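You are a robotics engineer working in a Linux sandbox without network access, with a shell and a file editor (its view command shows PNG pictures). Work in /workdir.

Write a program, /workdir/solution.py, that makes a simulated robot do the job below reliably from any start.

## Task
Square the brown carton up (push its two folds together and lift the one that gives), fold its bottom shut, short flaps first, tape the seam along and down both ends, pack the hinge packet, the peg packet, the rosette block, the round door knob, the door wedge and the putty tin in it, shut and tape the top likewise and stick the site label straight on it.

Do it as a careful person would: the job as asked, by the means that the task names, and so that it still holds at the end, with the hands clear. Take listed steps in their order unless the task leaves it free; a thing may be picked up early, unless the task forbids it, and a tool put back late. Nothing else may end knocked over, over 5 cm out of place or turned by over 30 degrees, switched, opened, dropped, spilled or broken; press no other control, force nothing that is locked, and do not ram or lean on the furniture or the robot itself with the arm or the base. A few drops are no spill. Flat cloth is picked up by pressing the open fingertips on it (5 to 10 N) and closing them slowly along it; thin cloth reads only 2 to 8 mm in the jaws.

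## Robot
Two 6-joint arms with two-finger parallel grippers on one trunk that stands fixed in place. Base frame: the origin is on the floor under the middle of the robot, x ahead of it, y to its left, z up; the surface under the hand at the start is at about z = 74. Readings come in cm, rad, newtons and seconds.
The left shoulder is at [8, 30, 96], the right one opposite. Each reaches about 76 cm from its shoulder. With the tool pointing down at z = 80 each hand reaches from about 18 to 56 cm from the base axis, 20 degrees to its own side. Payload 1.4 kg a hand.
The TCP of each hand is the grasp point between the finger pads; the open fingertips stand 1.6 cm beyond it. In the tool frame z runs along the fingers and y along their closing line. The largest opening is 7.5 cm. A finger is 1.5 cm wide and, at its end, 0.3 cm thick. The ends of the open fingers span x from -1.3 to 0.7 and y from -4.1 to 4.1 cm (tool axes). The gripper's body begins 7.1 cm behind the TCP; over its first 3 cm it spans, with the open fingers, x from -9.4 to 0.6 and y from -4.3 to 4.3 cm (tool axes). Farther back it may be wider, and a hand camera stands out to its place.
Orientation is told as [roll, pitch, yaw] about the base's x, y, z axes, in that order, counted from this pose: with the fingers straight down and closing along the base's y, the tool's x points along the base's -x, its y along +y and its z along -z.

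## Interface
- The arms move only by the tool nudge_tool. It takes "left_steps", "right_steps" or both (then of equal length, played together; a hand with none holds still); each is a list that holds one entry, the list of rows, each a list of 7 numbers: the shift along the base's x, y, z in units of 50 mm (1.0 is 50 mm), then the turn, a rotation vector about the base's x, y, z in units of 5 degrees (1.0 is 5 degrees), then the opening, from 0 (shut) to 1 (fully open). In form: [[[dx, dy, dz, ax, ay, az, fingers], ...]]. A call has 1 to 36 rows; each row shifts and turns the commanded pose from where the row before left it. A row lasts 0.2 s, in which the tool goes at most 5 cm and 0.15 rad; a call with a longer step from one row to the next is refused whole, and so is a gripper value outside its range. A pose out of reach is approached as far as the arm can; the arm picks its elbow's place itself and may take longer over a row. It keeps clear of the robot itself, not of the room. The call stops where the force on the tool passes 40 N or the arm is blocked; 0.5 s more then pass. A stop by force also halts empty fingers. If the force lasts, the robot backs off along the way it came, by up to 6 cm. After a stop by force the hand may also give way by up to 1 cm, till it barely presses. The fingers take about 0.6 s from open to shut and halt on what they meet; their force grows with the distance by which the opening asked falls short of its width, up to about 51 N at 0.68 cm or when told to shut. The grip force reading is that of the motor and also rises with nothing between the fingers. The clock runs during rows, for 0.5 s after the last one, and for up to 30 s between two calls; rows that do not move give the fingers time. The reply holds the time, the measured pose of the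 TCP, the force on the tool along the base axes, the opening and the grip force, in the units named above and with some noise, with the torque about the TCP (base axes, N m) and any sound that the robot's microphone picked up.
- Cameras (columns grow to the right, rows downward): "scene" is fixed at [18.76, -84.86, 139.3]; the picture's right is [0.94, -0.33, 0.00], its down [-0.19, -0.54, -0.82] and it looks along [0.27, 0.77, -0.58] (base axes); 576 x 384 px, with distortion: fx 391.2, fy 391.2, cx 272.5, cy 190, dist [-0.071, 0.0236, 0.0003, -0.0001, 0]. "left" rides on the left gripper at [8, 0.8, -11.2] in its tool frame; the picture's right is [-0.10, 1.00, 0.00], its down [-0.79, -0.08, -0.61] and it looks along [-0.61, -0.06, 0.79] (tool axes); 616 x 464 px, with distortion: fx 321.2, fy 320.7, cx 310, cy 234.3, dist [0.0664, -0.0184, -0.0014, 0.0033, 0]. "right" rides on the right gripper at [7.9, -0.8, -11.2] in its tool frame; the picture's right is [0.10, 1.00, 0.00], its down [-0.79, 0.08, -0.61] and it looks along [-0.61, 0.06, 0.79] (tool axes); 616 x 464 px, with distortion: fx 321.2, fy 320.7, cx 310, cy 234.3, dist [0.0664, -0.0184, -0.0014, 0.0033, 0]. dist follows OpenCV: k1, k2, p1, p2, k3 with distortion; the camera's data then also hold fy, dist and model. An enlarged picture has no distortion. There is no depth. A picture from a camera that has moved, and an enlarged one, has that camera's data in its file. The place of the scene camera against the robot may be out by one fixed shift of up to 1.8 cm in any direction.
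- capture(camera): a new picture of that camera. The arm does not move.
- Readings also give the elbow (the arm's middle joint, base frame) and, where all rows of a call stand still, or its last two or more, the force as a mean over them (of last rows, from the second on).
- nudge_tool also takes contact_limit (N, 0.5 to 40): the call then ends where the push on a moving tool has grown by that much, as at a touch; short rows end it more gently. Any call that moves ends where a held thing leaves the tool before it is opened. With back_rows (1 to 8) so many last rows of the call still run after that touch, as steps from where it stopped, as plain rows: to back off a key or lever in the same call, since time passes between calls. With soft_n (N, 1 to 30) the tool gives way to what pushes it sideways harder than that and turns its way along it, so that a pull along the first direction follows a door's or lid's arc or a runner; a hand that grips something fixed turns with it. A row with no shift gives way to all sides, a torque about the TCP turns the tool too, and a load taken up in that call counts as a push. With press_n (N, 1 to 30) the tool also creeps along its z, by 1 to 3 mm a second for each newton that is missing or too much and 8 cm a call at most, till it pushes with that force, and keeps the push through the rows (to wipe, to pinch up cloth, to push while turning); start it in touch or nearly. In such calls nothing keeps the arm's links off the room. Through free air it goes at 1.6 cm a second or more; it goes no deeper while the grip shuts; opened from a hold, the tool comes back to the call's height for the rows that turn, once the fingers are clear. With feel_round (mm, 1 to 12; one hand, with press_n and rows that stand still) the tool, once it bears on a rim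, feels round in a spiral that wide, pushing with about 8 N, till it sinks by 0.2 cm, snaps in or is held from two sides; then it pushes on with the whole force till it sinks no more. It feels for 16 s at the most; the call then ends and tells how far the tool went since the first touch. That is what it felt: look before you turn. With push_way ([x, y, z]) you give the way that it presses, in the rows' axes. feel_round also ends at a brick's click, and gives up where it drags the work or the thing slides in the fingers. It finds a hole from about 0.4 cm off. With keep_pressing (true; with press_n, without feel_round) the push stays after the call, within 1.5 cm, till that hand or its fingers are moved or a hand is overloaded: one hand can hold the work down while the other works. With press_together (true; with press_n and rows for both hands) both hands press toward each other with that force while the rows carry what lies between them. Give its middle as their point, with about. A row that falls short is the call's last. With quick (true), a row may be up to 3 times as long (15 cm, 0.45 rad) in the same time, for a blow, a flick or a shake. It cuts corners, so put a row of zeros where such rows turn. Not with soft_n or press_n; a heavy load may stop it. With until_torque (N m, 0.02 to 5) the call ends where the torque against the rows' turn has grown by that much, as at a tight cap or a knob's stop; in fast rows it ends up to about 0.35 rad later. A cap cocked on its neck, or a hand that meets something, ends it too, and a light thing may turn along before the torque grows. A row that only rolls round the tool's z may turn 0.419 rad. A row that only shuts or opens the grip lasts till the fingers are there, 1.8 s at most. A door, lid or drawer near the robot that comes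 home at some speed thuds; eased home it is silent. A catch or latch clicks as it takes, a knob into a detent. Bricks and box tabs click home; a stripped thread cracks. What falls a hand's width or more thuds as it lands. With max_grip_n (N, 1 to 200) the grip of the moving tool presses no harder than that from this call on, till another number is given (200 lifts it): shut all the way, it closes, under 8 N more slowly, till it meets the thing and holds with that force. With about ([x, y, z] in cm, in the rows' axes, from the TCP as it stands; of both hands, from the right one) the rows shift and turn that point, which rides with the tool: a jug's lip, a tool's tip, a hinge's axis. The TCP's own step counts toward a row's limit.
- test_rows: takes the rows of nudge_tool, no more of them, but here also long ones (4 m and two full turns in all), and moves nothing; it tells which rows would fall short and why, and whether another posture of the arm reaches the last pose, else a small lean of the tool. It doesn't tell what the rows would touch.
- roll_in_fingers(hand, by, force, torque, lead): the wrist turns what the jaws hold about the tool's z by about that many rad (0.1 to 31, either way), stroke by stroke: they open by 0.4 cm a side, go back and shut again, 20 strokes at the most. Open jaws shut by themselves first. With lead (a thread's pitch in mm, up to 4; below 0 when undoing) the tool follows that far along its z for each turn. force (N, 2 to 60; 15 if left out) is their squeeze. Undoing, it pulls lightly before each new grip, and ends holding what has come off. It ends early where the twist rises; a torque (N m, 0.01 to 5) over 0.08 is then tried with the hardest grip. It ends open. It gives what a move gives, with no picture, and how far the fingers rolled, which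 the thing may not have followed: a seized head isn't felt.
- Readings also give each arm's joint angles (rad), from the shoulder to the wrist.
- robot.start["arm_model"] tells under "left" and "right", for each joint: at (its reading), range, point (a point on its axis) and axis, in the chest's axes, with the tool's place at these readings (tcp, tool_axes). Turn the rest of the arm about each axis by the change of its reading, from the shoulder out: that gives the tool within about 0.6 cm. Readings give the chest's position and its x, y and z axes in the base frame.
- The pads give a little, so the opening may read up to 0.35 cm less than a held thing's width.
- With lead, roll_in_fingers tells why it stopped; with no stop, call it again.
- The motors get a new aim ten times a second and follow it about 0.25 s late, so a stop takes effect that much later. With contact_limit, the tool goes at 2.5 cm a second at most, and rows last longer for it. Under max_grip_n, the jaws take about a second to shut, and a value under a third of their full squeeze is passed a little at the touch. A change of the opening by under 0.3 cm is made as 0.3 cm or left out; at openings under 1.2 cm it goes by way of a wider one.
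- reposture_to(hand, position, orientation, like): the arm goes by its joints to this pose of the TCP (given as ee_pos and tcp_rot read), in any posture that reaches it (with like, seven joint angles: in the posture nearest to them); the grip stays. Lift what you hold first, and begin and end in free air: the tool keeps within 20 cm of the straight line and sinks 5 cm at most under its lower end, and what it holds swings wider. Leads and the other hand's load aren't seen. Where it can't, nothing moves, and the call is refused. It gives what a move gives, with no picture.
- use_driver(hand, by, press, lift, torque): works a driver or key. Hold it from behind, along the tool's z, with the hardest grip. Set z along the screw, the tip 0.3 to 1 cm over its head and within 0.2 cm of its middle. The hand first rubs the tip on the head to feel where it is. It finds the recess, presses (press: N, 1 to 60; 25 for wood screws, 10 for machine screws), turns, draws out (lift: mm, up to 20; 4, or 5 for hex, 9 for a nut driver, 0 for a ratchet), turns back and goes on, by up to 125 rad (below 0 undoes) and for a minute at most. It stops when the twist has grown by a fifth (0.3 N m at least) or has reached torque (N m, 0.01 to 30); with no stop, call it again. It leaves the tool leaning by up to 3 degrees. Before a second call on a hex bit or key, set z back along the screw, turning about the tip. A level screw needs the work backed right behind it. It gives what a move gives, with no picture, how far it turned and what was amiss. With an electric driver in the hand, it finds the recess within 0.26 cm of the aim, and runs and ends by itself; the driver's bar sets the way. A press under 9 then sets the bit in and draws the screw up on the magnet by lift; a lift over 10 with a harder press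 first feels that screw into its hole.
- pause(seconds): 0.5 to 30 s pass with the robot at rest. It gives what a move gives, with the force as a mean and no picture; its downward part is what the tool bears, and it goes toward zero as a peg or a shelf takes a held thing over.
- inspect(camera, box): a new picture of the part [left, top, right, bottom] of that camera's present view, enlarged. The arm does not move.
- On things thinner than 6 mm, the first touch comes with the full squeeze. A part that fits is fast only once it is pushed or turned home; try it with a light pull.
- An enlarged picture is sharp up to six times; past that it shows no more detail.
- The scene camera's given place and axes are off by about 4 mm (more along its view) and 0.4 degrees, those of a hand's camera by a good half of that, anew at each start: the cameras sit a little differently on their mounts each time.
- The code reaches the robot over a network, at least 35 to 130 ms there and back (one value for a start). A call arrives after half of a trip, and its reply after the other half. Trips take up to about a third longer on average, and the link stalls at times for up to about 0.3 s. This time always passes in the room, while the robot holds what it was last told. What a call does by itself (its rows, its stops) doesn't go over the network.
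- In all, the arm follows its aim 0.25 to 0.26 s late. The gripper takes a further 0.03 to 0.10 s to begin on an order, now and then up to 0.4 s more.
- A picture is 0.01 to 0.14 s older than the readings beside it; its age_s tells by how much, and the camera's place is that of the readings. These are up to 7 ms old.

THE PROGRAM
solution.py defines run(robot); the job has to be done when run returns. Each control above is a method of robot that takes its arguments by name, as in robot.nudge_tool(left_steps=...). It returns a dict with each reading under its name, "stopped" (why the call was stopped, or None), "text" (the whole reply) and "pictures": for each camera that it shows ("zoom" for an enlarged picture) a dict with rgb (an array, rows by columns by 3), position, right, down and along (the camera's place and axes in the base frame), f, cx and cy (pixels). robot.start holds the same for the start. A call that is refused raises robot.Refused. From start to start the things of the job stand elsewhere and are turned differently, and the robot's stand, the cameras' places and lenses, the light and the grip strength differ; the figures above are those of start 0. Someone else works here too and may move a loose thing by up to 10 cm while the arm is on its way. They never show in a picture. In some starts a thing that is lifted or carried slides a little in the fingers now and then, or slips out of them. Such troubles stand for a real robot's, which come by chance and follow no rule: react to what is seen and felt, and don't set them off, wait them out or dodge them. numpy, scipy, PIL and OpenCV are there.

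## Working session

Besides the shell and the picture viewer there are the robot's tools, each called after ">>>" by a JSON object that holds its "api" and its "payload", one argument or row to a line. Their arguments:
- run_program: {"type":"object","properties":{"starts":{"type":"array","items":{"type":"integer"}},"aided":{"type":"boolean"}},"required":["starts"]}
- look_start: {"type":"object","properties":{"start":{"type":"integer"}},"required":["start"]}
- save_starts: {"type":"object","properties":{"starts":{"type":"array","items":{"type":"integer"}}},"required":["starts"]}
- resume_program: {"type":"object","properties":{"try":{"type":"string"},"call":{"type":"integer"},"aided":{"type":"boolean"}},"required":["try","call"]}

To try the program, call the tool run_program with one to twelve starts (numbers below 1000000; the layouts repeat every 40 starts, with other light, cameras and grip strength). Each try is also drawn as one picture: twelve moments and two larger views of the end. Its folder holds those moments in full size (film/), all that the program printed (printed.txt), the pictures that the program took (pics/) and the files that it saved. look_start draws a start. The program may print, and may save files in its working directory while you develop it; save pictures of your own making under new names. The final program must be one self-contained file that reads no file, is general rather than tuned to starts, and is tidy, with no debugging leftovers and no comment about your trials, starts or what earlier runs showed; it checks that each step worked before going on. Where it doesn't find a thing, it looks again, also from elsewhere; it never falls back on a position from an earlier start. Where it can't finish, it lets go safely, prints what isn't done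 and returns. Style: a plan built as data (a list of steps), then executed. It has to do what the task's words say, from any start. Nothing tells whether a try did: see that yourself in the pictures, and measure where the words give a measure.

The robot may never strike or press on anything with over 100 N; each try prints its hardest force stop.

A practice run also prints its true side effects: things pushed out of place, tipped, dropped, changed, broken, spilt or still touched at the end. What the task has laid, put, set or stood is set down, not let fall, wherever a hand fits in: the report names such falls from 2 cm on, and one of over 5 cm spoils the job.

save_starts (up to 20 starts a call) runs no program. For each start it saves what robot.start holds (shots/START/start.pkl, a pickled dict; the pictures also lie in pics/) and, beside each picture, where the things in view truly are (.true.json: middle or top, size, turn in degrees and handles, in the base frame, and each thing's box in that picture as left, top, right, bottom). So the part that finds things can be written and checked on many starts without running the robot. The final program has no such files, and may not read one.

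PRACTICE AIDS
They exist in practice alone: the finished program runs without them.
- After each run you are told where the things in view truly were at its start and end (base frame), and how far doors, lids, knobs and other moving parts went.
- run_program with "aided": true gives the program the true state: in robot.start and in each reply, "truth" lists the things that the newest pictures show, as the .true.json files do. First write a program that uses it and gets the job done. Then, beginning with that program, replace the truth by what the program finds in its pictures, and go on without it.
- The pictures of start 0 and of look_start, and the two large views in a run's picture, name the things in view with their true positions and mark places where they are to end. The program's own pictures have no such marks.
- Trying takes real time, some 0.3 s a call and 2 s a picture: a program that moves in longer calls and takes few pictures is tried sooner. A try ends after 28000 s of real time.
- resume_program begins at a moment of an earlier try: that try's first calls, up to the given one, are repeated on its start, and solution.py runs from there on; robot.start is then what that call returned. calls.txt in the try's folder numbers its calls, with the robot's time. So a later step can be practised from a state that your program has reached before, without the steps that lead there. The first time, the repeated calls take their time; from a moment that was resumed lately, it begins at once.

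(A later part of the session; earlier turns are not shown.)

```bash
cd /workdir; cat src/d_see.py src/y_mend.py src/z_plan.py
```

```text
# ---------------------------------------------------------------- finding the things

CELL, FAINT = 0.4, -0.07
AHEAD, ACROSS = np.arange(12, 80, CELL), np.arange(-76, 76, CELL)
BENDS = {'skew': vec(15, 0, 0, 0, 0), 'short flaps': vec(0, 20, 20, 0, 0), 'long flaps': vec(0, 0, 0, 15, 15)}


def table_tones(views):
    """The tones of the table in one camera's pictures: of all that lies on it, it is the plainest."""
    grid = sheet(line(40, 66, 27), line(-45, 60, 100), TABLE)
    seen = np.vstack([tones(view.sample(view.rgb, grid))[view.sample(view.free, grid) > 250] for view in views])
    middle = np.median(seen[seen[:, 1] - seen[:, 2] < np.median(seen[:, 1] - seen[:, 2])], 0)
    for _ in range(3):
        middle = np.median(seen[norm(seen[:, 1:] - middle[1:]) < 0.07], 0)
    return middle


def best_fit(guesses, views, spread, others):
    """The best fit from several first guesses, each in the pictures that show it best; none may lie in another thing."""
    faces, best = [other.shape()[0] for other in others], (guesses[0], -1.0)
    for guess in guesses:
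        probe = Probe(guess)
        ranked = sorted(views, key=lambda view: -probe.weights(guess, view, faces)[0].sum() / norm(guess.centre - view.eye))
        thing, merit = fit(guess, ranked[:5], spread, others)
        if merit > best[1] and all(other.block().distance(level(thing.centre, TABLE + 0.3)) > 0 for other in others):
            best = thing, merit
    return best


class Survey:
    """Pictures of the whole table, merged into views from above."""

    def __init__(self, views):
        self.views, self.tops = views, {}

    def from_above(self, height):
        """The tones that most pictures agree on at a height, on a level grid; not a number where none shows it."""
        if height not in self.tops:
            grid, layers = sheet(AHEAD, ACROSS, TABLE + height), []
            for view in self.views:
                shown = (norm(grid - view.eye) < 3 * (view.eye[2] - TABLE - height)) & (view.sample(view.free, grid) > 250)
                layers.append(np.where(shown[..., None], tones(view.sample(view.rgb, grid)) - view.table, np.nan))
            self.tops[height] = np.ma.median(np.ma.masked_invalid(layers), 0).filled(np.nan)
        return self.tops[height]

    def edges(self):
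        """How near the table comes to the robot, and how far it goes to the right and to the left."""
        def onset(strip, count):
            return np.argmax(np.convolve(strip, [1] * 8 + [-1] * 8, 'same')[:count])

        bare = np.nan_to_num(likeness(self.from_above(0), 'table'), nan=-1) > 0
        front = np.mean([AHEAD[onset(bare[:, np.abs(ACROSS - y) < 10].mean(1), 75)] for y in (-35, 35)])
        strip = bare[(AHEAD > front + 2) & (AHEAD < 70)].mean(0)
        return front, ACROSS[onset(strip, 85)], ACROSS[-1 - onset(strip[::-1], 70)]

    def patches(self, height, paint, size, allowed):
        """The middles of the patches that best suit a paint, the best one first."""
        like = np.nan_to_num(likeness(self.from_above(height), paint), nan=-1).astype(np.float32)
        like, grid = cv2.GaussianBlur(like, (0, 0), size / 3 / CELL) - 3 * ~allowed, sheet(AHEAD, ACROSS, TABLE)
        for _ in range(4):
            middle = grid[np.unravel_index(like.argmax(), like.shape)]
            like[norm(grid - middle) < size + 2] = -9
            yield middle

    def guesses(self, name, allowed):
        """For each likely place of a thing, the ways in which it may lie there."""
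        if name == 'carton':
            return ([Carton(p, 8, -90, -88)] for p in self.patches(0, 'card', 22, allowed))
        if name == 'gun':
            return ([Thing(SIZES[name], p - turn(Z, yaw) @ ROLL, yaw, name=name) for yaw in range(0, 360, 90)]
                    for p in self.patches(4, 'orange', 9, allowed))
        if name == 'feeder':
            return ([Thing(SIZES[name], p, yaw, name=name) for yaw in (-20, 15)]
                    for p in self.patches(7.5, 'white', 8, allowed & (ACROSS < -15) & (AHEAD < 70)[:, None]))
        return ([Thing(SIZES[name], p, yaw, name=name) for yaw in range(0, TURNS[name], 90) or [0]]
                for p in self.patches(2.3, SHAPES[name][0][2][0], 4, allowed))

    def seek(self, name, others, edges, near=NONE, within=np.inf):
        """Finds a thing on the table by its paint; returns it with the merit of its fit."""
        grid, (front, right, left) = sheet(AHEAD, ACROSS, TABLE), edges
        x, y = grid[..., 0], grid[..., 1]
        allowed = np.all([x > front, x < 77, y > right, y < left, norm(grid - level(near, TABLE)) < within]
                         + [other.block().distance(grid) > 0.5 for other in others], 0)
        fits = []
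        for guesses in self.guesses(name, allowed):
            fits.append(best_fit(guesses, self.views, [2, 2, 25 * bool(TURNS.get(name, 1))], others))
            if fits[-1][1] > 0.1:
                break
        return max(fits, key=lambda found: found[1])


def others_than(bot, name):
    return [thing for other, thing in bot.things.items() if other != name]


def look_round(bot, hands, shift):
    """New pictures of the whole table, from those postures of the survey, shifted a little, that are free."""
    views = []
    for degrees in SURVEY:
        poses = {h: posture(h, np.add(degrees, [shift, 0, -abs(shift), 0, 0, 0])) for h in hands}
        poses = {h: (*pose, bot.arm[h].idle()) for h, pose in poses.items() if clearance(bot, h, pose, 7.5, blocks_of(bot)) > 3}
        if poses:
            travel(bot, **poses)
            views += [bot.look(h) for h in poses]
    travel(bot, **{h: (*posture(h, REST), bot.arm[h].idle()) for h in hands})
    return views


def take_stock(bot):
    """Finds the edges of the table and all things of the job."""
    survey = Survey(bot.known['survey'])
    edges = bot.known['edges'] = survey.edges()
    bot.known['work place'] = vec(np.clip(edges[0] + 11, 39, 45), 0, TABLE)
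    for name in ('carton', 'gun', 'feeder', *ITEMS):
        bot.things.pop(name, None)
        for shift in (0, -12, 10):
            survey = Survey(survey.views + look_round(bot, HANDS, shift)) if shift else survey
            thing, merit = survey.seek(name, others_than(bot, name), edges)
            seen(bot, name, thing, merit)
            if merit > 0:
                break
        require(merit > FAINT, f'the {name} is not found')
        bot.things[name] = thing
    del bot.known['survey']


def play_of(box, bends):
    """By how much the skew and the upper flaps of the carton may differ from what is expected. Tape keeps it from skewing."""
    play = sum((BENDS[bend] for bend in bends), np.r_[0, 4 * (box.upper < 80)] * (box.skew > -80))
    return play * np.r_[box.lower[0] < 45, np.ones(4)]


def refit(bot, name, views, bends=(), guess=None, least=0.0):
    """Looks for a thing where it is expected and, since it may have been moved, round about. True if it is there."""
    guess, others, turns = guess or bot.things[name], others_than(bot, name), bool(TURNS.get(name, 1))
    give = play_of(guess, bends) if name == 'carton' else [6 * (name in ITEMS)]
    spreads = ((1.5, 6), (5, 16)) if least >= 0 else ((1.5, 6),)
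    thing, merit = max((best_fit([guess], views, np.r_[shift, shift, angle * turns, give], others) for shift, angle in spreads),
                       key=lambda found: found[1])
    seen(bot, name, thing, merit, views)
    if merit > least:
        bot.things[name] = thing if name == 'carton' else Thing(thing.size, thing.centre, thing.yaw, name=name)
        bot.known['last views'] = views
    return merit > least


def watch(bot, name, hands, aside):
    """Takes the hands to where their cameras see a thing well, and takes a picture with each."""
    thing, blocks, goals = bot.things[name], blocks_of(bot), {}
    target = level(thing.centre, min(thing.centre[2], 85))
    for h in hands:
        if name == 'carton':
            bearing, slope, distance = -55 * SIDE[h], 38, 47
        else:
            bearing, slope, distance = heading(target - vec(6, 30 * SIDE[h], 0)), 60, 36
        options = [(eyeing(target, bearing + aside + 15 * i, slope + 10 * j, distance + 6 * k), i * i + j * j + k * k)
                   for i in range(-2, 3) for j in range(-2, 3) for k in (-1, 0, 1, 2)]
        options.sort(key=lambda option: option[1] + 200 * max(0, 0.1 - joints(h, *option[0])[1]))
        goals[h] = (*max(options[:30], key=lambda option: min(3, clearance(bot, h, option[0], 7.5, blocks)))[0], bot.arm[h].idle())
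    travel(bot, **goals)
    return [bot.look(h) for h in hands]


def find(bot, name, *bends, hands=HANDS):
    """Finds a thing anew: from where it is best seen, then from other sides, then by a search."""
    views = []
    for aside in (0, 25, -25):
        views += watch(bot, name, hands, aside)
        if refit(bot, name, views, bends):
            return bot.things[name]
    if name == 'carton':
        box, before = bot.things[name], bot.known['carton before']
        mishaps = [before, box.but(pitch=-90 - box.pitch), *(box.but(yaw=box.yaw + angle) for angle in (45, 90, -45))]
        found = any(refit(bot, name, views, bends, guess, 0.03) for guess in mishaps)
    else:
        found = search(bot, name, hands, 17)
    require(found or refit(bot, name, views[:len(hands)], bends, least=FAINT), f'the {name} is not found')
    return bot.things[name]


def search(bot, name, hands, within):
    """Looks for a thing round about where it last was. True if it is found."""
    views = []
    for shift in (0, -12):
        views += look_round(bot, hands, shift)
        thing, merit = Survey(views).seek(name, others_than(bot, name), bot.known['edges'], bot.things[name].centre, within)
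        seen(bot, name, thing, merit, views)
        if merit > 0:
            bot.things[name] = thing
            break
    return merit > 0


def alike(before, after, period):
    return norm(after.centre - before.centre) < 1.5 and abs(wrap(after.yaw - before.yaw, period or 1)) < 12


def approach(bot, name, plan, refine=True):
    """Takes the hands to where the plan has them hover, and looks once more; follows a thing that has been moved."""
    period = TURNS.get(name, 360)
    for _ in range(4):
        before, hover = bot.things[name], plan()[0]
        travel(bot, **hover)
        if not refit(bot, name, [bot.look(h) for h in hover]) or not alike(before, bot.things[name], period):
            find(bot, name, hands=list(hover))
            travel(bot, **plan()[0])
        elif not refine:
            bot.things[name] = before
        if alike(before, bot.things[name], period):
            return plan()
    raise Trouble(f'the {name} does not stay in one place')


# ---------------------------------------------------------------- putting things right after trouble

def withdraw(bot, arm):
    """Takes the push off a hand and draws it back along its fingers, then upward till it is clear of all things."""
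    (p, R), opening = arm.aim, max(arm.grip, 0.25) * (not arm.holds)
    way = [(p - 3 * R[:, 2] * (not arm.holds) + up * Z, R) for up in range(1, 25, 2)]
    way = [pose for pose in way if joints(arm.hand, *pose)[1] > -0.05]
    free = [clearance(bot, arm.hand, pose, 7.5 * opening, blocks_of(bot), -1) > 2 for pose in [(p, R), *way]]
    bot.go(arm.hand, (None, None, opening, NONE), rest=2)
    if way and not free[0]:
        bot.go(arm.hand, *way[:(free + [True]).index(True)], step=1.5)


def let_go(bot, keep=None):
    """Sets down what the hands hold, but for one thing to keep, and takes them clear of the work."""
    bot.wait(1)
    for name, place in bot.lost.items():
        if name in SIZES:
            bot.things[name] = Thing((24, 24, 30) if name == 'gun' else (12, 12, 8), place, name=name)
    for arm in (bot.right, bot.left):
        if arm.holds in {'carton', 'label'} - {keep}:
            arm.hold(None)
        withdraw(bot, arm)
    if bot.right.holds == 'gun':
        lay_gun_by(bot)
    if bot.left.holds:
        set_down(bot, *bot.known['taken'])
    travel(bot, **{h: (*posture(h, REST), bot.arm[h].idle()) for h in HANDS})


def recover(bot):
    """Frees the hands, then finds out how the carton stands and where anything that has slipped out lies."""
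    let_go(bot, keep='label')
    for name in list(bot.lost):
        if name in SIZES:
            require(search(bot, name, HANDS, 40), f'the {name} is not found')
        del bot.lost[name]
    if 'carton' in bot.things:
        box = bot.things['carton']
        if box.upper[2] > 60 and not bot.known['taped']:
            bot.things['carton'] = box.but(upper=(90, 90, 48, 48))
        find(bot, 'carton', 'skew')


# ---------------------------------------------------------------- the plan

def always(bot):
    return True


def still_flat(bot):
    return bot.things['carton'].skew < -30 and lying(bot)


def lying(bot):
    return bot.things['carton'].pitch != 0


def closed_end_up(bot):
    return not lying(bot) and bot.things['carton'].lower[0] < 45


def short_flaps_up(bot):
    return min(bot.things['carton'].upper[:2]) < 70 or 'jammed' in bot.known


def long_flaps_up(bot):
    return min(bot.things['carton'].upper[2:]) < 80


def unheld(bot):
    return not norm(bot.left.push)


def label_on_feeder(bot):
    return 'label grip' not in bot.known or label_not_laid(bot) and refit(bot, 'feeder', watch(bot, 'feeder', ['right'], 0))


def label_not_laid(bot):
    return 'label' not in bot.known


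def shut_and_tape(end, depth, hold):
    """The stages for one end of the carton; its short flaps are bent to `depth` degrees for `hold` seconds."""
    strip = [(long_flaps_up, fold_long_flaps), (unheld, set_straight), (unheld, hold_down), (always, fetch_gun, REVERSED),
             (always, lay_tape), (always, cut_tape), (always, lay_gun_by), (always, check_strip)]
    return [(f'fold the {end} shut and tape its seam', [(short_flaps_up, fold_short_flaps, depth, hold), *strip]),
            ('turn the carton round', [(always, swap_ends)]),
            (f'tape the {end} down its other end', strip)]


# Each stage is an aim and its steps; each step is a condition, an action and the action's arguments.
PLAN = [
    ('calibrate the arms and cameras', [(always, calibrate)]),
    ('find the things', [(always, take_stock)]),
    ('lay the tape gun ready', [(always, park_gun)]),
    ('clear the work place', [(always, clear_work_place)]),
    ('square the carton up', [(still_flat, bring_carton), (still_flat, square_up), (lying, stand_up), (always, true_up)]),
    *shut_and_tape('bottom', 153, 3),
    ('turn the carton over', [(closed_end_up, lay_over), (lying, stand_up)]),
    *[(f'pack thing {number + 1} of {len(ITEMS)}', [(always, pack_one)]) for number in range(len(ITEMS))],
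    *shut_and_tape('top', 138, 30),
    ('put the tape gun back', [(always, make_room_for_gun), (always, return_gun)]),
    ('stick the label on', [(label_on_feeder, take_label), (label_not_laid, lay_label), (always, press_label)]),
]
ATTEMPTS = 4


def carry_out(bot, aim, steps):
    """Runs a stage; after trouble it puts things right and begins anew. Returns the trouble that remains, if any."""
    trouble = None
    for _ in range(ATTEMPTS):
        try:
            if trouble:
                print(f'Trying again to {aim}: {trouble}.')
                recover(bot)
            for condition, action, *arguments in steps:
                if condition(bot):
                    bot.known['carton before'] = bot.things.get('carton')
                    action(bot, *arguments)
            return None
        except (Trouble, bot.robot.Refused) as error:
            trouble = error
    return trouble


def run(robot):
    bot, undone = Bot(robot), []
    for number, (aim, steps) in enumerate(PLAN):
        trouble = carry_out(bot, aim, steps)
        if trouble:
            undone.append(f'{aim} ({trouble})')
            if not isinstance(trouble, Doubt):
                undone += [later for later, _ in PLAN[number + 1:]]
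                break
    try:
        let_go(bot)
    except (Trouble, robot.Refused) as trouble:
        undone.append(f'take the hands clear ({trouble})')
    print('Not done: ' + '; '.join(undone) + '.' if undone else 'The carton is packed, taped and labelled.')
```

```bash
cd /workdir; cat src/e_carton.py src/f_turn.py
```

```text
# ---------------------------------------------------------------- making up the carton

def reach(hand, poses):
    return min(joints(hand, *pose[:2])[1] for pose in poses)


def first_in_reach(hand, options, poses_of):
    """The first option whose poses are well within reach, or else the best one."""
    return max(options, key=lambda option: min(0.15, reach(hand, poses_of(option))))


def squaring_place(bot):
    """Where the flat carton leaves the right hand room beside the feeder and the left one room before the robot."""
    flat = bot.things['carton']
    least = max(45.0, bot.known['edges'][0] + 16.7 + 7 * sin(max(flat.yaw, 0)))
    return vec(max(flat.place[0], least), min(flat.place[1], max(1.0, bot.things['feeder'].centre[1] + 39)), TABLE)


def shove_right(bot):
    """Two left fingertips push the flat carton by its left fold, on a curve that takes out some of its turn."""
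    def plan():
        flat, blocks = bot.things['carton'], blocks_of(bot, 'carton')
        fold = flat.place + (LONG + SHORT + 1.3) * flat.axes[:, 1] + 0.3 * Z

        def merit(option):
            p, R = option
            return min(0.3, *(room(body('left', joints('left', p + up * Z, R)[0], 6), blocks) for up in (0, 2, 4))) + \
                10 * min(0.1, reach('left', [(p + 5 * Z, R)]))

        tools = [turn(Z, flat.yaw) @ turn(X, roll) @ rpy(0, 0, -90) for roll in (-20, -12, -5)]
        p, R = max(((tip(fold + aside * flat.axes[:, 2], R), R) for aside in (0, 1, -1) for R in tools), key=merit)
        return dict(left=(p + 5 * Z, R, 0.8)), flat, p, R

    _, flat, p, R = approach(bot, 'carton', plan)
    bot.go('left', (p,), step=1.2, settle=2)
    way, place, yaw = [], flat.place, flat.yaw
    while place[1] > squaring_place(bot)[1] + 0.5:
        place, yaw = place - turn(Z, yaw) @ Y, yaw - np.clip(yaw, -0.8, 0.8)
        F = turn(Z, yaw - flat.yaw)
        way.append((place + F @ (p - 0.7 * flat.axes[:, 1] - flat.place), F @ R))
    show(bot, 'low', ['left']); bot.look('right')
    bot.go('left', *way, step=1, settle=1)
    show(bot, 'far', ['left']); bot.look('right'); spy(bot, 'far')
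    bot.go('left', (bot.left.aim[0] + Y + 5 * Z,))
    bot.things['carton'] = flat.but(place=place, yaw=yaw)


def shove_ahead(bot):
    """A left fingertip pushes the flat carton away from the robot by the middle of its near edge."""
    def plan():
        flat = bot.things['carton']
        R = turn(Z, flat.yaw) @ turn(Y, -8) @ rpy(0, 0, -90)
        p = tip(flat.place + (WALL + FLAP + 1.5) * flat.axes[:, 2] + 0.4 * Z, R)
        return dict(left=(p + 5 * Z, R, 1)), flat, p

    _, flat, p = approach(bot, 'carton', plan)
    ahead, distance = -flat.axes[:, 2], squaring_place(bot)[0] - flat.place[0]
    bot.go('left', (None, None, 0), (p,), step=1.2, settle=2)
    show(bot, 'low', ['left'])
    bot.go('left', (p + (distance + 1.2) * ahead,), step=1, settle=1)
    show(bot, 'far', ['left']); bot.look('right'); spy(bot, 'far')
    bot.go('left', (p + distance * ahead + 5 * Z,), step=2)
    bot.things['carton'] = flat.but(place=flat.place + distance * ahead)


def bring_carton(bot):
    """Slides the flat carton to where both hands have room to work on it."""
    for _ in range(7):
        ahead, right = np.abs(squaring_place(bot) - bot.things['carton'].place)[:2]
        if ahead < 1.2 and right < 3.8:
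            return
        (shove_ahead if right < 3 else shove_right)(bot)
        find(bot, 'carton')
    raise Trouble('the flat carton is out of the way of the hands')


def prong(flat, angle, R, depth, push=0.0, down=0.0):
    """The pose at which the lower of the open right fingers bears the right fold, raised by an angle."""
    right = -flat.axes[:, 1]
    up, out = right * cos(angle) + Z * sin(angle), right * sin(angle) - Z * cos(angle)
    hinge = flat.place + (LONG + SHORT * sin(flat.skew)) * right + CARD * Z
    corner = hinge + CARD * out + 2 * SHORT * up + 2 * flat.axes[:, 2]
    slope = max(angle, 60)
    return tip(corner - depth * (right * cos(slope) + Z * sin(slope)) + 2.5 * R[:, 1], R), R, 5 / 7.5, -push * right - down * Z


def on_ledge(flat, lean, out, z):
    """The pose of the shut left fingers at the ledge where the lower long flap of the flat carton stands out."""
    R = turn(Z, flat.yaw) @ turn(Y, -lean) @ rpy(0, 0, -90)
    p = flat.place - (1.5 + SHORT * sin(flat.skew)) * flat.axes[:, 1] + (WALL + FLAP + 0.15 + out) * flat.axes[:, 2]
    return tip(level(p, z), R), R


def press_ledge(bot, flat):
    """From a touch of the table: goes in just over the lower flap till it meets the upper one, presses down and leans back."""
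    def stage(lean, out, z, push=NONE):
        return *on_ledge(flat, lean, out, table + z), 0, push

    table, height = bot.left.tips()[2], 0.68
    for _ in range(4):
        bot.go('left', stage(18, 1.3, 0.8), stage(18, 0.9, height), step=0.5, settle=2)
        bot.go('left', stage(18, -0.7, height), step=0.5)
        note('ledge', table - TABLE, bot.left.tips()[2] - table)
        bot.go('left', stage(18, -0.7, 0.35, -5 * Z), step=0.3)
        sunk = bot.left.tips()[2] - table
        note('pressed', sunk)
        if 0.08 < sunk < 0.55:
            return bot.go('left', stage(33, -0.8, 0.4, -10 * Z - 2 * flat.axes[:, 2]), turn_step=0.07)
        height -= np.sign(sunk - 0.3) * 0.17
        bot.go('left', stage(18, -0.3, 1.6), stage(18, 1.3, 1.6), step=0.8)
    raise Trouble('the fingertip does not find the edge of the lower flap')


def square_up(bot):
    """Pushes the right fold of the flat carton toward the left one, lifts it and bends the walls past square.

    A left fingertip holds the other side down, by the ledge where the lower long flap stands out.
    """
    def plan():
        flat = bot.things['carton']
        right, start = -flat.axes[:, 1], 90 + flat.skew
        forks = [turn(Z, flat.yaw) @ turn(X, 30) @ rpy(0, pitch) for pitch in range(-12, -56, -6)]
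        RR = first_in_reach('right', forks, lambda R: [prong(flat, angle, R, 2.2) for angle in (40, 90, 139)])
        fold = prong(flat, start, RR, 0.2 + start / 20)[0]
        return dict(left=(*on_ledge(flat, 18, 1.3, TABLE + 6), 1), right=(fold + 1.5 * right + 6 * Z, RR, 1)), flat, fold

    hover, flat, fold = approach(bot, 'carton', plan)
    right, start, R = -flat.axes[:, 1], 90 + flat.skew, hover['right'][1]
    beside = fold + 1.5 * right
    bot.move([(*hover['left'][:2], 0), on_ledge(flat, 18, 1.3, TABLE + 1)], [(*hover['right'][:2], 5 / 7.5), (beside + Z,)], step=1.2, settle=1)
    bot.move([on_ledge(flat, 18, 1.3, TABLE)], [(beside - 0.3 * Z,)], step=0.4)
    bot.feel_down(*HANDS)
    low = (bot.right.pose()[0][2] - fold[2] + 0.15) * Z
    note('low', low[2], np.degrees(np.arcsin(R[0, 2])))
    press_ledge(bot, flat)
    bot.go('right', (beside + low, None, None, NONE), (fold + low,), (None, None, None, -4 * right), step=0.6)
    note('at fold', bot.right.pose()[0] - fold - low)
    rising = [prong(flat, angle, R, 0.2 + angle / 20, 4.5 - angle / 25) for angle in line(start, 40, 5)]
    bot.go('right', *[(p + low, *rest) for p, *rest in rising], step=0.8)
    spy(bot, '40')
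    bot.go('right', *[prong(flat, angle, R, 2.2, 2.5) for angle in (55, 72, 90)], step=1.5)
    spy(bot, '90')
    bot.go('right', *[prong(flat, angle, R, 2.2, 2, down) for angle, down in ((105, 1), (120, 2), (132, 4), (139, 5))], step=1.5, rest=2)
    spy(bot, '139')
    bot.go('right', *[prong(flat, angle, R, 2.2) for angle in (125, 110, 95, 80)], step=1)
    p = prong(flat, 72, R, 1.2)[0]
    bot.move([(None, None, None, NONE), on_ledge(flat, 33, 1.5, TABLE + 3.5), on_ledge(flat, 33, 2, TABLE + 12)],
             [(p,), (p + 3 * right + 5 * Z,)], step=2)
    bot.things['carton'] = flat.but(place=flat.place + (SHORT * sin(flat.skew) + 1.5) * right, skew=-10.0)
    require(find(bot, 'carton', 'skew').skew > -30, 'the carton has not stayed open')


def pinch(bot, *hands):
    """Shuts the fingers on a flap; where they halt early, they get a second and a third go."""
    for _ in range(3):
        bot.move(**{h: [(None, None, 0)] for h in hands}, rest=2)
        loose = [h for h in hands if bot.arm[h].opening > 0.6]
        if not loose:
            break
        note('loose', bot.left.opening, bot.right.opening)
        bot.move(**{h: [(None, None, min(1, bot.arm[h].opening / 7.5 + 0.15))] for h in loose}, rest=1)
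    require(all(0.1 < bot.arm[h].opening < 1.2 for h in hands), 'a flap is not in the fingers')


def stand_up(bot):
    """Takes the lying carton by the flap of its roof, swings it upright clear of the table and stands it at the work place."""
    box, place = bot.things['carton'], bot.known['work place']
    up, along, toward = box.axes.T
    depth = WALL + 0.35 if box.lower[0] > 45 else WALL + FLAP + 0.15
    start = box.centre + (SHORT + 0.1) * (up * cos(box.skew) + along * sin(box.skew)) + 10.9 * toward
    end = place + (SHORT + 0.1) * turn(Z, box.skew) @ X

    def poses(hand, bearing):
        def stage(angle, lift):
            share = max(0, angle - 20) / 70
            F = turn(Z, box.yaw * (1 - share)) @ turn(Y, max(angle, 20))
            height = TABLE + (10.9 + depth) * sin(angle) + (start[2] - TABLE) * cos(angle) + lift
            p = level((start - 1.5 * toward) * (1 - share) + end * share, height)
            return p + 4 * side * F @ Y, frame(F @ vec(cos(bearing), -side * sin(bearing), 0), side * F @ Z)

        side = SIDE[hand]
        at, (p, R) = (start + 4 * side * along, stage(0, 0)[1]), stage(90, -0.3)
        return dict(hover=[(at[0] + 4.8 * toward, at[1])], at=[at, (at[0] + 2 * Z, at[1]), stage(16, 1.2)],
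                    swing=[stage(angle, 2.5) for angle in (26, 45, 60, 75, 90)], down=[(p, R)],
                    away=[(p + vec(-0.7, 2 * side, 5), turn(Y, -20) @ R), (p + vec(-10, 16 * side, 7), turn(Y, -25) @ R)])

    def merit(option):
        hand, way = option[0], poses(*option)
        free = min(clearance(bot, hand, pose, 5, blocks_of(bot, 'carton'), -1) for pose in way['hover'] + way['at'])
        return min(0.12, reach(hand, sum(way.values(), []))) + 0.1 * min(0.8, free) - abs(option[1] - 50) / 5000

    hand, bearing = max(((h, bearing) for h in HANDS for bearing in (40, 50, 60)), key=merit)
    way = poses(hand, bearing)
    note('grip', hand, bearing, merit((hand, bearing)))
    travel(bot, **{hand: (*way['hover'][0], 0.7)})
    bot.go(hand, way['at'][0], step=2)
    spy(bot, 'at')
    bot.go(hand, (*way['at'][1], 0.45), way['at'][2], step=1, rest=1)
    pinch(bot, hand)
    spy(bot, 'pinch')
    bot.arm[hand].hold('carton')
    bot.go(hand, *way['swing'], step=2, rest=2)
    spy(bot, 'hang')
    bot.go(hand, *way['down'], step=0.8, settle=1)
    spy(bot, 'down')
    bot.arm[hand].hold(None)
    bot.go(hand, (None, None, 0.8), rest=3)
    bot.go(hand, *way['away'], step=1.5)
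    bot.things['carton'] = box.but(place=place, yaw=0.0, pitch=0.0)
    find(bot, 'carton', 'skew')


def true_up(bot):
    """Pinches both short flaps, racks the walls past square and back, and breaks the creases of these flaps."""
    box, place = bot.things['carton'], bot.known['work place']
    height = box.centre[2] + 10.6

    def grip(hand, place, yaw, skew, up=0.0):
        return level(place + turn(Z, yaw) @ Y * LONG * SIDE[hand], height + up), rpy(0, -33, yaw + skew)

    def bent(hand, roll):
        (p, R), F = grip(hand, place, 0, 0), turn(X, roll)
        crease = level(p, box.centre[2] + WALL - 0.2)
        return crease + F @ (p - crease), F @ R

    travel(bot, **{h: (*grip(h, box.place, box.yaw, box.skew, 6), 1) for h in HANDS})
    bot.both(lambda h: [grip(h, box.place, box.yaw, box.skew)], step=2.5)
    pinch(bot, *HANDS)
    bot.both(lambda h: [grip(h, place, -15, 45)])
    spy(bot, 'racked')
    bot.both(lambda h: [(*grip(h, place, 0, 0), 0, -2.5 * Z)], settle=0)
    for side in (1, -1):
        bot.both(lambda h: [bent(h, side * angle * (1 if SIDE[h] == side else 0.7)) for angle in (14, 28, 40, 20, 0)], step=1.5)
        spy(bot, 'creased')
    bot.both(lambda h: [(None, None, 0.6, NONE)], rest=2)
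    bot.both(lambda h: [grip(h, place, 0, 0, 6)])
    bot.things['carton'] = box.but(place=place, yaw=0.0, skew=0.0, upper=(15, 15, 0, 0))
    require(abs(find(bot, 'carton', 'skew').skew) < 9, 'the carton is not square')


def fold_short_flaps(bot, depth, hold):
    """Folds both short flaps at once, far enough past shut that they spring back to lie level."""
    box = bot.things['carton']

    def stage(hand, angle, push=0.0, away=0.0):
        out = box.axes[:, 1] * SIDE[hand]
        R = end_on(out, np.interp(angle, [0, 90, 130, 160], [50, 45, 35, 12]))
        face = out * cos(angle) + Z * sin(angle)
        p = box.centre + out * (LONG + 0.15 + away) + Z * (WALL - 0.2) + 6.2 * (Z * cos(angle) - out * sin(angle))
        return tip(p, R), R, 1, -push * face

    travel(bot, **{h: stage(h, 0, away=3)[:3] for h in HANDS})
    bot.both(lambda h: [stage(h, angle, 5.5 * min(1, angle / 45)) for angle in np.linspace(10, depth, 10)], step=1.5)
    bot.wait(hold)
    spy(bot, 'over')
    bot.both(lambda h: [stage(h, angle) for angle in (130, 110, 90, 70, 45)], step=1.5)
    leaning = box.upper[2:] * bot.known.pop('jammed', False)
    bot.things['carton'] = box.but(upper=(88, 88, *leaning))
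    require(min(find(bot, 'carton', 'skew', 'short flaps').upper[:2]) > 60, 'the short flaps have sprung back')
    bot.things['carton'], bot.known['taped'] = bot.things['carton'].but(upper=(90, 90, *leaning)), False


def fold_long_flaps(bot):
    """Bends both long flaps by their ends. The right fingers come to lie on the near flap, which frees the left hand
    to straddle the seam and hold both flaps shut."""
    box = bot.things['carton']
    goal = box.but(place=taping_place(bot), yaw=0.0, skew=0.0, upper=[90] * 4)
    shift = goal.place + 1.2 * X - box.place

    def stage(hand, angle, opening, push=0.0, share=1.0, back=0.0, up=0.0, roll=None, tilt=0.0):
        F = turn(Z, box.yaw + (goal.yaw - box.yaw) * share)
        out, side = F @ Y * SIDE[hand], -F @ X * SIDE[hand]
        lean, end, radius = {'left': (72, 9.8, 5.6), 'right': (60, 8.5, 6.0)}[hand]
        face = side * cos(angle) + Z * sin(angle)
        R = turn(np.cross(side, Z), angle if roll is None else roll) @ end_on(out, lean + tilt)
        R = turn(Z, SIDE[hand] * max(0, -SIDE[hand] * heading(F @ X) - 3)) @ R
        p = box.centre + shift * share + Z * (WALL + 0.15) + side * SHORT + out * (end + back)
        p = p + (radius + up) * (Z * cos(angle) - side * sin(angle)) + CARD / 2 * face
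        return tip(p, R), R, opening / 7.5, -push * face

    def straddle(angle, push=0.0, up=0.0):
        half, R = np.interp(angle, [66, 90], [3.75, 2.7]), turn(Y, np.interp(angle, [62, 80], [-7, 0])) @ end_on(Y, 40)
        p = goal.centre + vec(0, 6, WALL + CARD + (SHORT + 0.1 - half) * cos(angle) / sin(angle) + up)
        return tip(p, R), R, half / 3.75, -push * Z

    start = dict(zip(HANDS, np.clip(box.upper[2:], 0, 38)))
    travel(bot, **{h: stage(h, angle, 6, share=0, back=4, up=2 - angle / 19, roll=max(angle, 15 * (h == 'right')))[:3]
                   for h, angle in start.items()})
    bot.both(lambda h: [stage(h, start[h], 6, share=0)], settle=1)
    pinch(bot, *HANDS)
    bot.things['carton'] = goal.but(upper=(90, 90, 45, 45))
    spy(bot, 'pinch')
    bot.both(lambda h: [stage(h, max(angle, start[h]), 0, push, share) for angle, push, share in
                        ((0, 0, 0.4), (12, 4, 0.5), (24, 6, 0.6), (36, 6, 0.8), (48, 5, 1))], step=1.5)
    spy(bot, '48')
    if max(bot.left.opening, bot.right.opening) > 0.75:
        bot.things['carton'], bot.known['jammed'] = goal.but(upper=(82, 82, 12, 12)), True
        raise Trouble('a short flap stands in the way of the long ones')
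    bot.go('left', stage('left', 58, 0, 7, roll=56), stage('left', 68, 0, 8, roll=58), step=1.5)
    spy(bot, 'near')
    bot.go('right', stage('right', 56, 0, 7), stage('right', 63, 0, 10), step=1.5)
    spy(bot, 'trap')
    bot.move([stage('left', 63, 1.0, roll=56), stage('left', 63, 1.0, back=3, roll=50, tilt=2)], [stage('right', 63, 0, 13)], step=1.2)
    spy(bot, 'out')
    bot.go('left', stage('left', 35, 3, back=3, up=4, roll=15, tilt=-15), straddle(60, up=4.8), step=3)
    bot.go('left', straddle(60, up=1.2), straddle(62, 6), straddle(66, 15), step=1)
    spy(bot, 'straddle'); note('   height', bot.left.tips() - goal.centre - (WALL + CARD) * Z, bot.right.opening)
    require(bot.left.tips()[2] > goal.centre[2] + WALL + CARD + 0.2, 'the fingers have missed a long flap')
    bot.go('right', stage('right', 63, 0.9, 2), stage('right', 63, 0.9, back=4.5), stage('right', 50, 0.9, back=6, up=3, tilt=-8), step=1.5)
    spy(bot, 'right out')
    bot.go('left', straddle(73, 15), straddle(81, 16), straddle(90, 19), step=1)
    bot.things['carton'] = goal
    looks = (watch(bot, 'carton', ['right'], aside) for aside in (0, 25, -25))
    require(any(refit(bot, 'carton', views, ['skew'], least=0.05) for views in looks), 'the long flaps are not shut')


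# ---------------------------------------------------------------- turning the carton

def swivel(bot, half, lever, first, degrees, place):
    """Turns the shut carton on the table: two fingers push opposite walls, each near one end of its wall."""
    box = bot.things['carton']
    top = box.centre[2] + WALL + CARD

    def stage(hand, share, push=0.0, away=0.0, up=0.0):
        out = turn(Z, first + degrees * share) @ X * SIDE[hand]
        edge = box.place + (place - box.place) * share + out * (half + CARD / 2 + away)
        edge = level(edge + np.cross(Z, out) * lever * np.sign(degrees), top + up)
        offset = edge - vec(6, 30 * SIDE[hand], top)
        R = rpy(0, -np.clip(2 * (norm(offset) - 37), 15, 35) - 1.5 * up, heading(offset))
        return against(edge, -out, R, 2.5), R, 0, -push * out

    travel(bot, **{h: stage(h, 0, away=1.6, up=5)[:3] for h in HANDS})
    bot.both(lambda h: [stage(h, 0, away=1.6), stage(h, 0)], step=2)
    count = int(abs(degrees) / 10) + 4
    bot.both(lambda h: [stage(h, share, 1.5) for share in line(0, 1, count + 1)[1:]], step=1.5, rest=1)
    spy(bot, 'swivel')
    bot.both(lambda h: [stage(h, 1, away=1.5), stage(h, 1, away=2, up=5)], step=2)
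    bot.things['carton'] = box.but(place=place, yaw=box.yaw + degrees)
    find(bot, 'carton')


def swap_ends(bot):
    """From now on the carton counts as straight when it has been turned end for end."""
    bot.things['carton'] = bot.things['carton'].but(yaw=bot.things['carton'].yaw - 180)


def set_straight(bot):
    """Turns and slides the shut carton till it stands straight at the taping place."""
    place = taping_place(bot)
    for _ in range(5):
        box = bot.things['carton']
        if abs(box.yaw) < 11 and norm(box.place - place) < 4:
            return
        if box.yaw < -100:
            swivel(bot, SHORT, 8, box.yaw + 180, -80 - box.yaw, place)
        else:
            swivel(bot, LONG, 5.5, box.yaw + 90, -box.yaw, place)
    raise Trouble('the carton does not come to stand straight')


def lay_over(bot):
    """Lays the carton on its far wall. Two fingertips nip it by the near edges of its end walls and lift it,
    so that it swings round between them till its open end faces the robot."""
    box = bot.things['carton']
    goal = box.but(place=vec(max(43, bot.known['work place'][0] - 1), -1, TABLE), yaw=0.0, pitch=90.0)
    nip = vec(-6.8, 0, -1.3)
    start, end = (at.centre + at.axes @ nip for at in (box, goal))

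    def stage(hand, share, height, push=0.0, away=0.0):
        F = turn(Z, box.yaw * (1 - share))
        out, ahead = F @ Y * SIDE[hand], F @ turn(Y, 35 + 35 * share) @ X
        R = frame(ahead * cos(40) - out * sin(40), SIDE[hand] * (ahead * sin(40) + out * cos(40)))
        return tip(level(start + (end - start) * share, height) + out * (LONG + CARD + 0.25 + away), R), R, 0, -push * out

    travel(bot, **{h: stage(h, 0, start[2] + 2, away=3)[:3] for h in HANDS})
    bot.both(lambda h: [stage(h, 0, start[2], away=0.8)], settle=2)
    bot.both(lambda h: [stage(h, 0, start[2]), stage(h, 0, start[2], 7.5)], step=0.6)
    spy(bot, 'nip', HANDS)
    bot.both(lambda h: [stage(h, 0.5, TABLE + 18, 7.5)], step=1)
    spy(bot, 'half', HANDS)
    bot.both(lambda h: [stage(h, 1, TABLE + 21, 7.5)], step=0.5, rest=6)
    spy(bot, 'hang', HANDS)
    bot.both(lambda h: [stage(h, 1, end[2] - 0.5, 7.5), stage(h, 1, end[2] - 0.5), stage(h, 1, end[2], away=1.5)], step=0.6)
    bot.both(lambda h: [stage(h, 1, end[2] + 4, away=3)])
    bot.things['carton'] = goal.but(pitch=-90.0, skew=-box.skew, upper=box.lower, lower=[90] * 4)
    find(bot, 'carton')
```

```bash
cd /workdir; cat src/g_tape.py
```

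```text
# ---------------------------------------------------------------- the tape gun

ROLLER, HANDLE, ROLL = vec(14.15, -5.05, 0), vec(-7, -1.7, 0.1), vec(3.4, 0.8, 0)
REVERSED = rpy(0, 0, 180)
CAMERA_DROOP = 1.2
GUN = np.array([(u, -1.7, 0, 1.9) for u in (-13.8, -11, -8, -5)]
               + [(*(ROLL + 2.8 * turn(Z, angle) @ X), 3.0) for angle in range(0, 360, 60)]
               + [(10, -3, 0, 2.9), (14.15, -5, 1.5, 1.4), (14.15, -5, -1.5, 1.4)])


def hold_of(gun, grip, up=0.0):
    return gun.centre + gun.axes @ HANDLE + up * Z, gun.axes @ grip


def carrying_grip(home):
    """The fingers point the farther ahead, the farther away the gun belongs."""
    return rpy(0, np.interp(home.centre[0], [40, 52], [-12, -35]), 0)


def taping_place(bot):
    """A little to the right of the work place, as far as the feeder leaves room for the gun."""
    places = [vec(max(40, bot.known['work place'][0]), y, TABLE) for y in (-5, -4, -3, -2, -1)]
    return max(places, key=lambda place: min(4.0, bot.things['feeder'].distance(place + vec(0, -17.6, 9))))


def parking_place(bot):
    """A free place where the gun lies across the right arm, so that the hand can take it either way round."""
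    place = taping_place(bot)
    flat = bot.things['carton'].block()
    fixed = [bot.things['feeder'], Thing((30, 34, 27), place + 2 * Y)]
    lying = fixed + [Thing(flat.size + vec(0, 4, 0), middle, yaw) for middle, yaw in ((flat.centre, flat.yaw), (squaring_place(bot), flat.yaw / 2))]
    lying += [Thing((16, 12, 8), squaring_place(bot) - turn(Z, yaw) @ vec(3, 24, 0), yaw) for yaw in (flat.yaw, flat.yaw / 2)]
    choices = []
    for radius in range(18, 49, 2):
        for bearing in range(-80, 40, 4):
            for across in (-110, -100, -90, -80, -70, 70, 80, 90, 100, 110):
                axes = turn(Z, bearing + across)
                gun = Thing(SIZES['gun'], vec(6, -30, 0) + turn(Z, bearing) @ X * radius - axes @ HANDLE, bearing + across, name='gun')
                spheres = moved(GUN, gun.centre, axes)
                on_table = min(spheres[4:, 0].min() - bot.known['edges'][0], spheres[4:, 1].min() - bot.known['edges'][1])
                choices.append((min(room(spheres, lying), on_table + 1, 5.0), gun))
    best = (-np.inf, None)
    for free, gun in sorted(choices, key=lambda c: (-c[0], norm(c[1].centre - bot.things['gun'].centre))):
        if free <= best[0]:
            break
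        poses = [hold_of(gun, grip, up) for grip in (carrying_grip(bot.things['gun']), REVERSED) for up in (0, 8)]
        hands = [PLATFORM, fixed[0], Thing((17.4, 24.4, 19.2), place)]
        if reach('right', poses) > 0.08:
            free = min(free, *(1 + room(body('right', joints('right', *pose)[0], 5)[:-3], hands) for pose in poses))
            best = max(best, (free, gun), key=lambda choice: choice[0])
    require(best[0] > -1, 'there is no room to lay the tape gun by')
    note('park', best[0], best[1].centre, best[1].yaw)
    return best[1]


def hold_gun(bot, shift, axes):
    bot.known['gun in hand'] = shift, axes
    bot.right.hold('gun', moved(GUN, shift, axes), (4.2, shift + axes @ X), shift + axes @ ROLLER)


def take_gun(bot, grip):
    def plan():
        p, R = hold_of(bot.things['gun'], grip)
        return dict(right=(p - 5 * R[:, 2] + 2 * Z, R, 1)), p, R

    _, p, R = approach(bot, 'gun', plan)
    gun, arm = bot.things['gun'], bot.right
    bot.known['target'] = 'gun'
    bot.go('right', (p - 3.5 * R[:, 2], R, 0.8), settle=1)
    bot.go('right', (p,), step=1, settle=1)
    bot.go('right', (None, None, 0), rest=4)
    require(1.5 < arm.opening < 2.9, 'the handle of the tape gun is not in the fingers')
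    p, R = arm.pose()
    shift, axes = R.T @ (gun.centre - p), grip.T
    shift[1] = -(axes @ HANDLE)[1]
    hold_gun(bot, shift, axes)
    bot.known.setdefault('home of the gun', bot.things['gun'])
    del bot.things['gun']
    spy_gun(bot, 'taken')
    bot.go('right', (arm.aim[0] + 9 * Z,), step=2)


def gun_pose(bot, point, at, axes):
    """The tool pose that brings a point of the held gun to a place, with the gun's axes as given."""
    shift, held = bot.known['gun in hand']
    R = axes @ held.T
    return at - axes @ point - R @ shift, R


def lay_gun(bot, gun):
    p, R = gun_pose(bot, NONE, gun.centre, gun.axes)
    travel(bot, right=(p + 9 * Z, R, 0))
    bot.go('right', (p + 3 * Z,), settle=1)
    spy_gun(bot, 'over')
    bot.go('right', (p,), step=0.6, rest=1)
    bot.right.hold(None)
    bot.things['gun'] = gun
    bot.known['target'] = 'gun'
    bot.go('right', (None, None, 0.7), rest=3)
    bot.go('right', (p - 5 * R[:, 2] + 2 * Z,))
    spy_gun(bot, 'laid')


def gun_room(bot, gun, grip):
    """The room and reach, as one figure, that the hand has for taking the gun from a place or laying it there."""
    poses = [hold_of(gun, grip, up) for up in (0, 8)]
    return min(20 * reach('right', poses), *(clearance(bot, 'right', pose, 6, blocks_of(bot, 'gun'), -1) for pose in poses))


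def park_gun(bot):
    """Takes the gun from wherever it lies to its parking place."""
    gun = find(bot, 'gun', hands=['right'])
    if 'parking place' not in bot.known:
        bot.known['parking place'] = parking_place(bot)
    place = bot.known['parking place']
    options = [carrying_grip(gun)] + [rpy(roll, pitch, yaw) for roll in (0, 15, -15) for pitch in (-12, -35, 0, 20) for yaw in (0, 180)]
    take_gun(bot, max(options, key=lambda grip: min(0.5, gun_room(bot, gun, grip), gun_room(bot, place, grip))))
    lay_gun(bot, place)


def fetch_gun(bot, grip):
    """Takes the gun by a given grip; where it has come to lie badly for that, it is first parked anew."""
    gun = find(bot, 'gun', hands=['right'])
    if gun_room(bot, gun, grip) < 0 and norm(hold_of(gun, grip)[0] - hold_of(bot.known['parking place'], grip)[0]) > 3:
        park_gun(bot)
    take_gun(bot, grip)


def make_room_for_gun(bot):
    """Slides the carton to the left as far as the gun and the hand that holds it need."""
    home, box = bot.known['home of the gun'], find(bot, 'carton')
    hand = body('right', joints('right', *hold_of(home, carrying_grip(home)))[0], 5.5)
    spheres = np.vstack([hand, moved(GUN, home.centre, home.axes)])
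    shift = next(y for y in range(30) if room(spheres, [box.but(place=box.place + y * Y).block()]) > 3.5)
    if shift:
        swivel(bot, LONG, 0, box.yaw + 90, 0, box.place + (shift + 1) * Y)


def return_gun(bot):
    home = bot.known['home of the gun']
    fetch_gun(bot, carrying_grip(home))
    lay_gun(bot, home)
    gun = find(bot, 'gun', hands=['right'])
    require(norm(gun.centre - home.centre) < 4 and abs(wrap(gun.yaw - home.yaw)) < 20, 'the tape gun is not back in its place')


def hold_down(bot):
    """The left hand presses on both long flaps, on the left half of the seam."""
    box = bot.things['carton']
    R = end_on(box.axes[:, 1], 40)
    p = tip(box.centre + 6 * box.axes[:, 1] + (WALL + CARD) * Z, R)
    travel(bot, left=(p + 4 * Z, R, 0.65))
    bot.go('left', (p + Z,), (p,), (None, None, None, -16 * Z), step=1)


def rolling(bot, y, z, lean, push=NONE):
    """The waypoint with the gun's roller so far along the seam from its middle, and so high over it."""
    box = bot.things['carton']
    along = box.axes[:, 1]
    u, v = along * sin(lean) - Z * cos(lean), -along * cos(lean) - Z * sin(lean)
    at = box.centre + y * along + (WALL + CARD + z) * Z
    return *gun_pose(bot, ROLLER, at, np.column_stack([u, v, np.cross(u, v)])), 0, push


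def roller_at(bot):
    """How far beside the seam, along it from its middle and over it the readings put the roller."""
    box, (p, R) = bot.things['carton'], bot.right.pose()
    return (p + R @ bot.right.point - box.centre) @ box.axes - (WALL + CARD) * Z


def sight_roller(bot):
    """The left camera sees the gun's roller; that tells how the gun has shifted in the other hand."""
    view, (p, R), (shift, axes) = bot.look('left'), bot.right.pose(), bot.known['gun in hand']
    rows, columns, (down, _, across) = line(-6, 6, 121), line(-11, 11, 221), (R @ axes).T
    grid = p + R @ bot.right.point + rows[:, None, None] * down + columns[:, None] * across
    orange = likeness(tones(view.sample(view.rgb, grid)) - view.table, 'orange')
    orange = cv2.morphologyEx(np.float32(orange), cv2.MORPH_CLOSE, np.ones((15, 1)))
    pattern = np.pad(np.ones((25, 47), np.float32), ((0, 8), (8, 8)), constant_values=-1)
    match = cv2.matchTemplate(orange, pattern, cv2.TM_CCORR) / pattern.size
    row, column = np.unravel_index(match.argmax(), match.shape)
    lower, aside = rows[row + 14] - CAMERA_DROOP, columns[column + 31]
    note('   sight', match.max(), lower, aside); spy_gun(bot, 'sight'); note(roller_at(bot))
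    if match.max() > 0.4:
        F = turn(axes[:, 1], -np.degrees(aside / (ROLLER - HANDLE)[0]))
        hold_gun(bot, F @ shift + lower * axes[:, 0], F @ axes)


def start_tape(bot, aside):
    """Rolls up the right end wall, over the edge and on to the middle of the seam. True if the tape has stuck."""
    across, along, _ = bot.things['carton'].axes.T

    def roll(*stages, **options):
        ways = [rolling(bot, *stage) for stage in stages]
        bot.go('right', *[(p + aside * across, *rest) for p, *rest in ways], **options)
        spy_gun(bot, 'roll'); note(roller_at(bot))
        return roller_at(bot)

    roll((-15, -6.8, 8), step=1.5, settle=2)
    bot.heard = ''
    wall = roll((-13.4, -6.8, 8), (-13.4, -6.8, 8, 4.5 * along), step=0.6, rest=1)[1]
    note('wall', wall + 13.4)
    bot.things['carton'] = bot.things['carton'].but(place=bot.things['carton'].place + np.clip(wall + 13.4, -1.2, 1.2) * along)
    roll((-13.4, -6.4, 8, 7.5 * along), (-13.4, -2.2, 8, 7.5 * along), (-13.4, -1.5, 8, 3 * along), (-13.7, -0.8, 8), step=0.6)
    if 'rip' in bot.heard:
        bot.heard = ''
        roll((-13.6, 2, 5), (-10.6, 2.4, 0), step=0.8, settle=1)
        y = roll((-10.6, 1.2, 0), (-10.4, 1.2, 0, 1.5 * along - 8 * Z), (-1, 1.2, 0, along - 8 * Z), step=0.6)[1]
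        if abs(y + 1) < 3 and bot.heard.count('rip') > 1 and 'snap' not in bot.heard:
            return True
    _, y, z = roller_at(bot)
    roll((y, z, 5), (y - 2, z + 0.5, 5), (y - 2.5, 4, 5), (-16, 4, 8), step=1)
    return False


def lay_tape(bot):
    """Rolls a strip up the right end wall and along the whole seam; the left hand makes way once the tape holds."""
    along = bot.things['carton'].axes[:, 1]
    travel(bot, right=rolling(bot, -16, 4, 8)[:3])
    for aside in (0.3, 0.3, -1.2, 1.8):
        bot.go('right', rolling(bot, -15.5, 3.2, 8), settle=1)
        sight_roller(bot)
        if start_tape(bot, aside):
            break
    else:
        raise Trouble('the tape does not stick')
    p, R = bot.left.aim
    bot.go('left', (None, None, None, NONE), (p + 3 * Z,), step=1)
    bot.go('left', (p + 5 * Z + 10 * along,), *swing('left', (p + 5 * Z + 10 * along, R), posture('left', ASIDE), 3), step=4.5)
    stages = (10.5, 1.2, 5, along - 8 * Z), (11.7, 1.2, 8, along - 6 * Z), (13, 1.4, 10)
    bot.go('right', *[rolling(bot, *stage) for stage in stages], step=1)
    spy_gun(bot, 'end')
    bot.known['taped'] = True


def cut_tape(bot):
    """Lowers the roller beyond the far edge till the blade behind it meets the tape."""
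    for y, lean in ((14.6, 10), (15.6, 20), (14.2, 25)):
        for z in np.arange(-0.8, -5, -0.8):
            if not bot.heard.endswith('snap'):
                bot.go('right', *[rolling(bot, y, 1.5, lean)] * int(z > -1), rolling(bot, y, z, lean), step=0.6, rest=1)
                spy_gun(bot, 'cut')
        cut = bot.heard.endswith('snap')
        bot.go('right', rolling(bot, y, 2, lean), step=1)
        if cut:
            return bot.go('right', rolling(bot, 15, 5, 5), rolling(bot, -12, 7, 0), step=4)
    raise Trouble('the tape is not cut')


def taped(bot, views, points, across):
    """The share of the points in view on the carton at which a picture shows tape, which is less blue than the card beside it."""
    found, in_view = np.zeros((2, len(points)), bool)
    for view in views:
        spots = np.array([points + aside * across for aside in (-6, -0.4, 0.4, 6)])
        shown = (view.sample(view.free, spots) > 250).all(0)
        shown &= first_hit(view.eye, points, bot.things['carton'].shape()[0]) > 0.985
        blue = tones(view.sample(view.rgb, spots))[..., 2]
        found |= shown & (blue[[1, 2]].max(0) < blue[[0, 3]].mean(0) - 0.15)
        in_view |= shown
        note('   tape', view.camera, np.where(shown, (blue[[1, 2]].max(0) - blue[[0, 3]].mean(0)) * 100, 99).round().astype(int))
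    return found.sum() / max(in_view.sum(), len(points) / 2)


def lay_gun_by(bot):
    lay_gun(bot, bot.known['parking place'])


def check_strip(bot):
    """Looks whether the strip runs up the right end and along the seam."""
    box = find(bot, 'carton')
    views, (across, along, _) = bot.known['last views'], box.axes.T
    top = box.centre + (WALL + CARD) * Z
    end = top - (LONG + CARD) * along
    require(taped(bot, views, line(end - Z, end - 4 * Z, 6), across) > 0.8, 'the tape is not down the end of the carton', Doubt)
    require(taped(bot, views, line(end + along, top + 9 * along, 20), across) > 0.8, 'the tape is not along the seam', Doubt)
```

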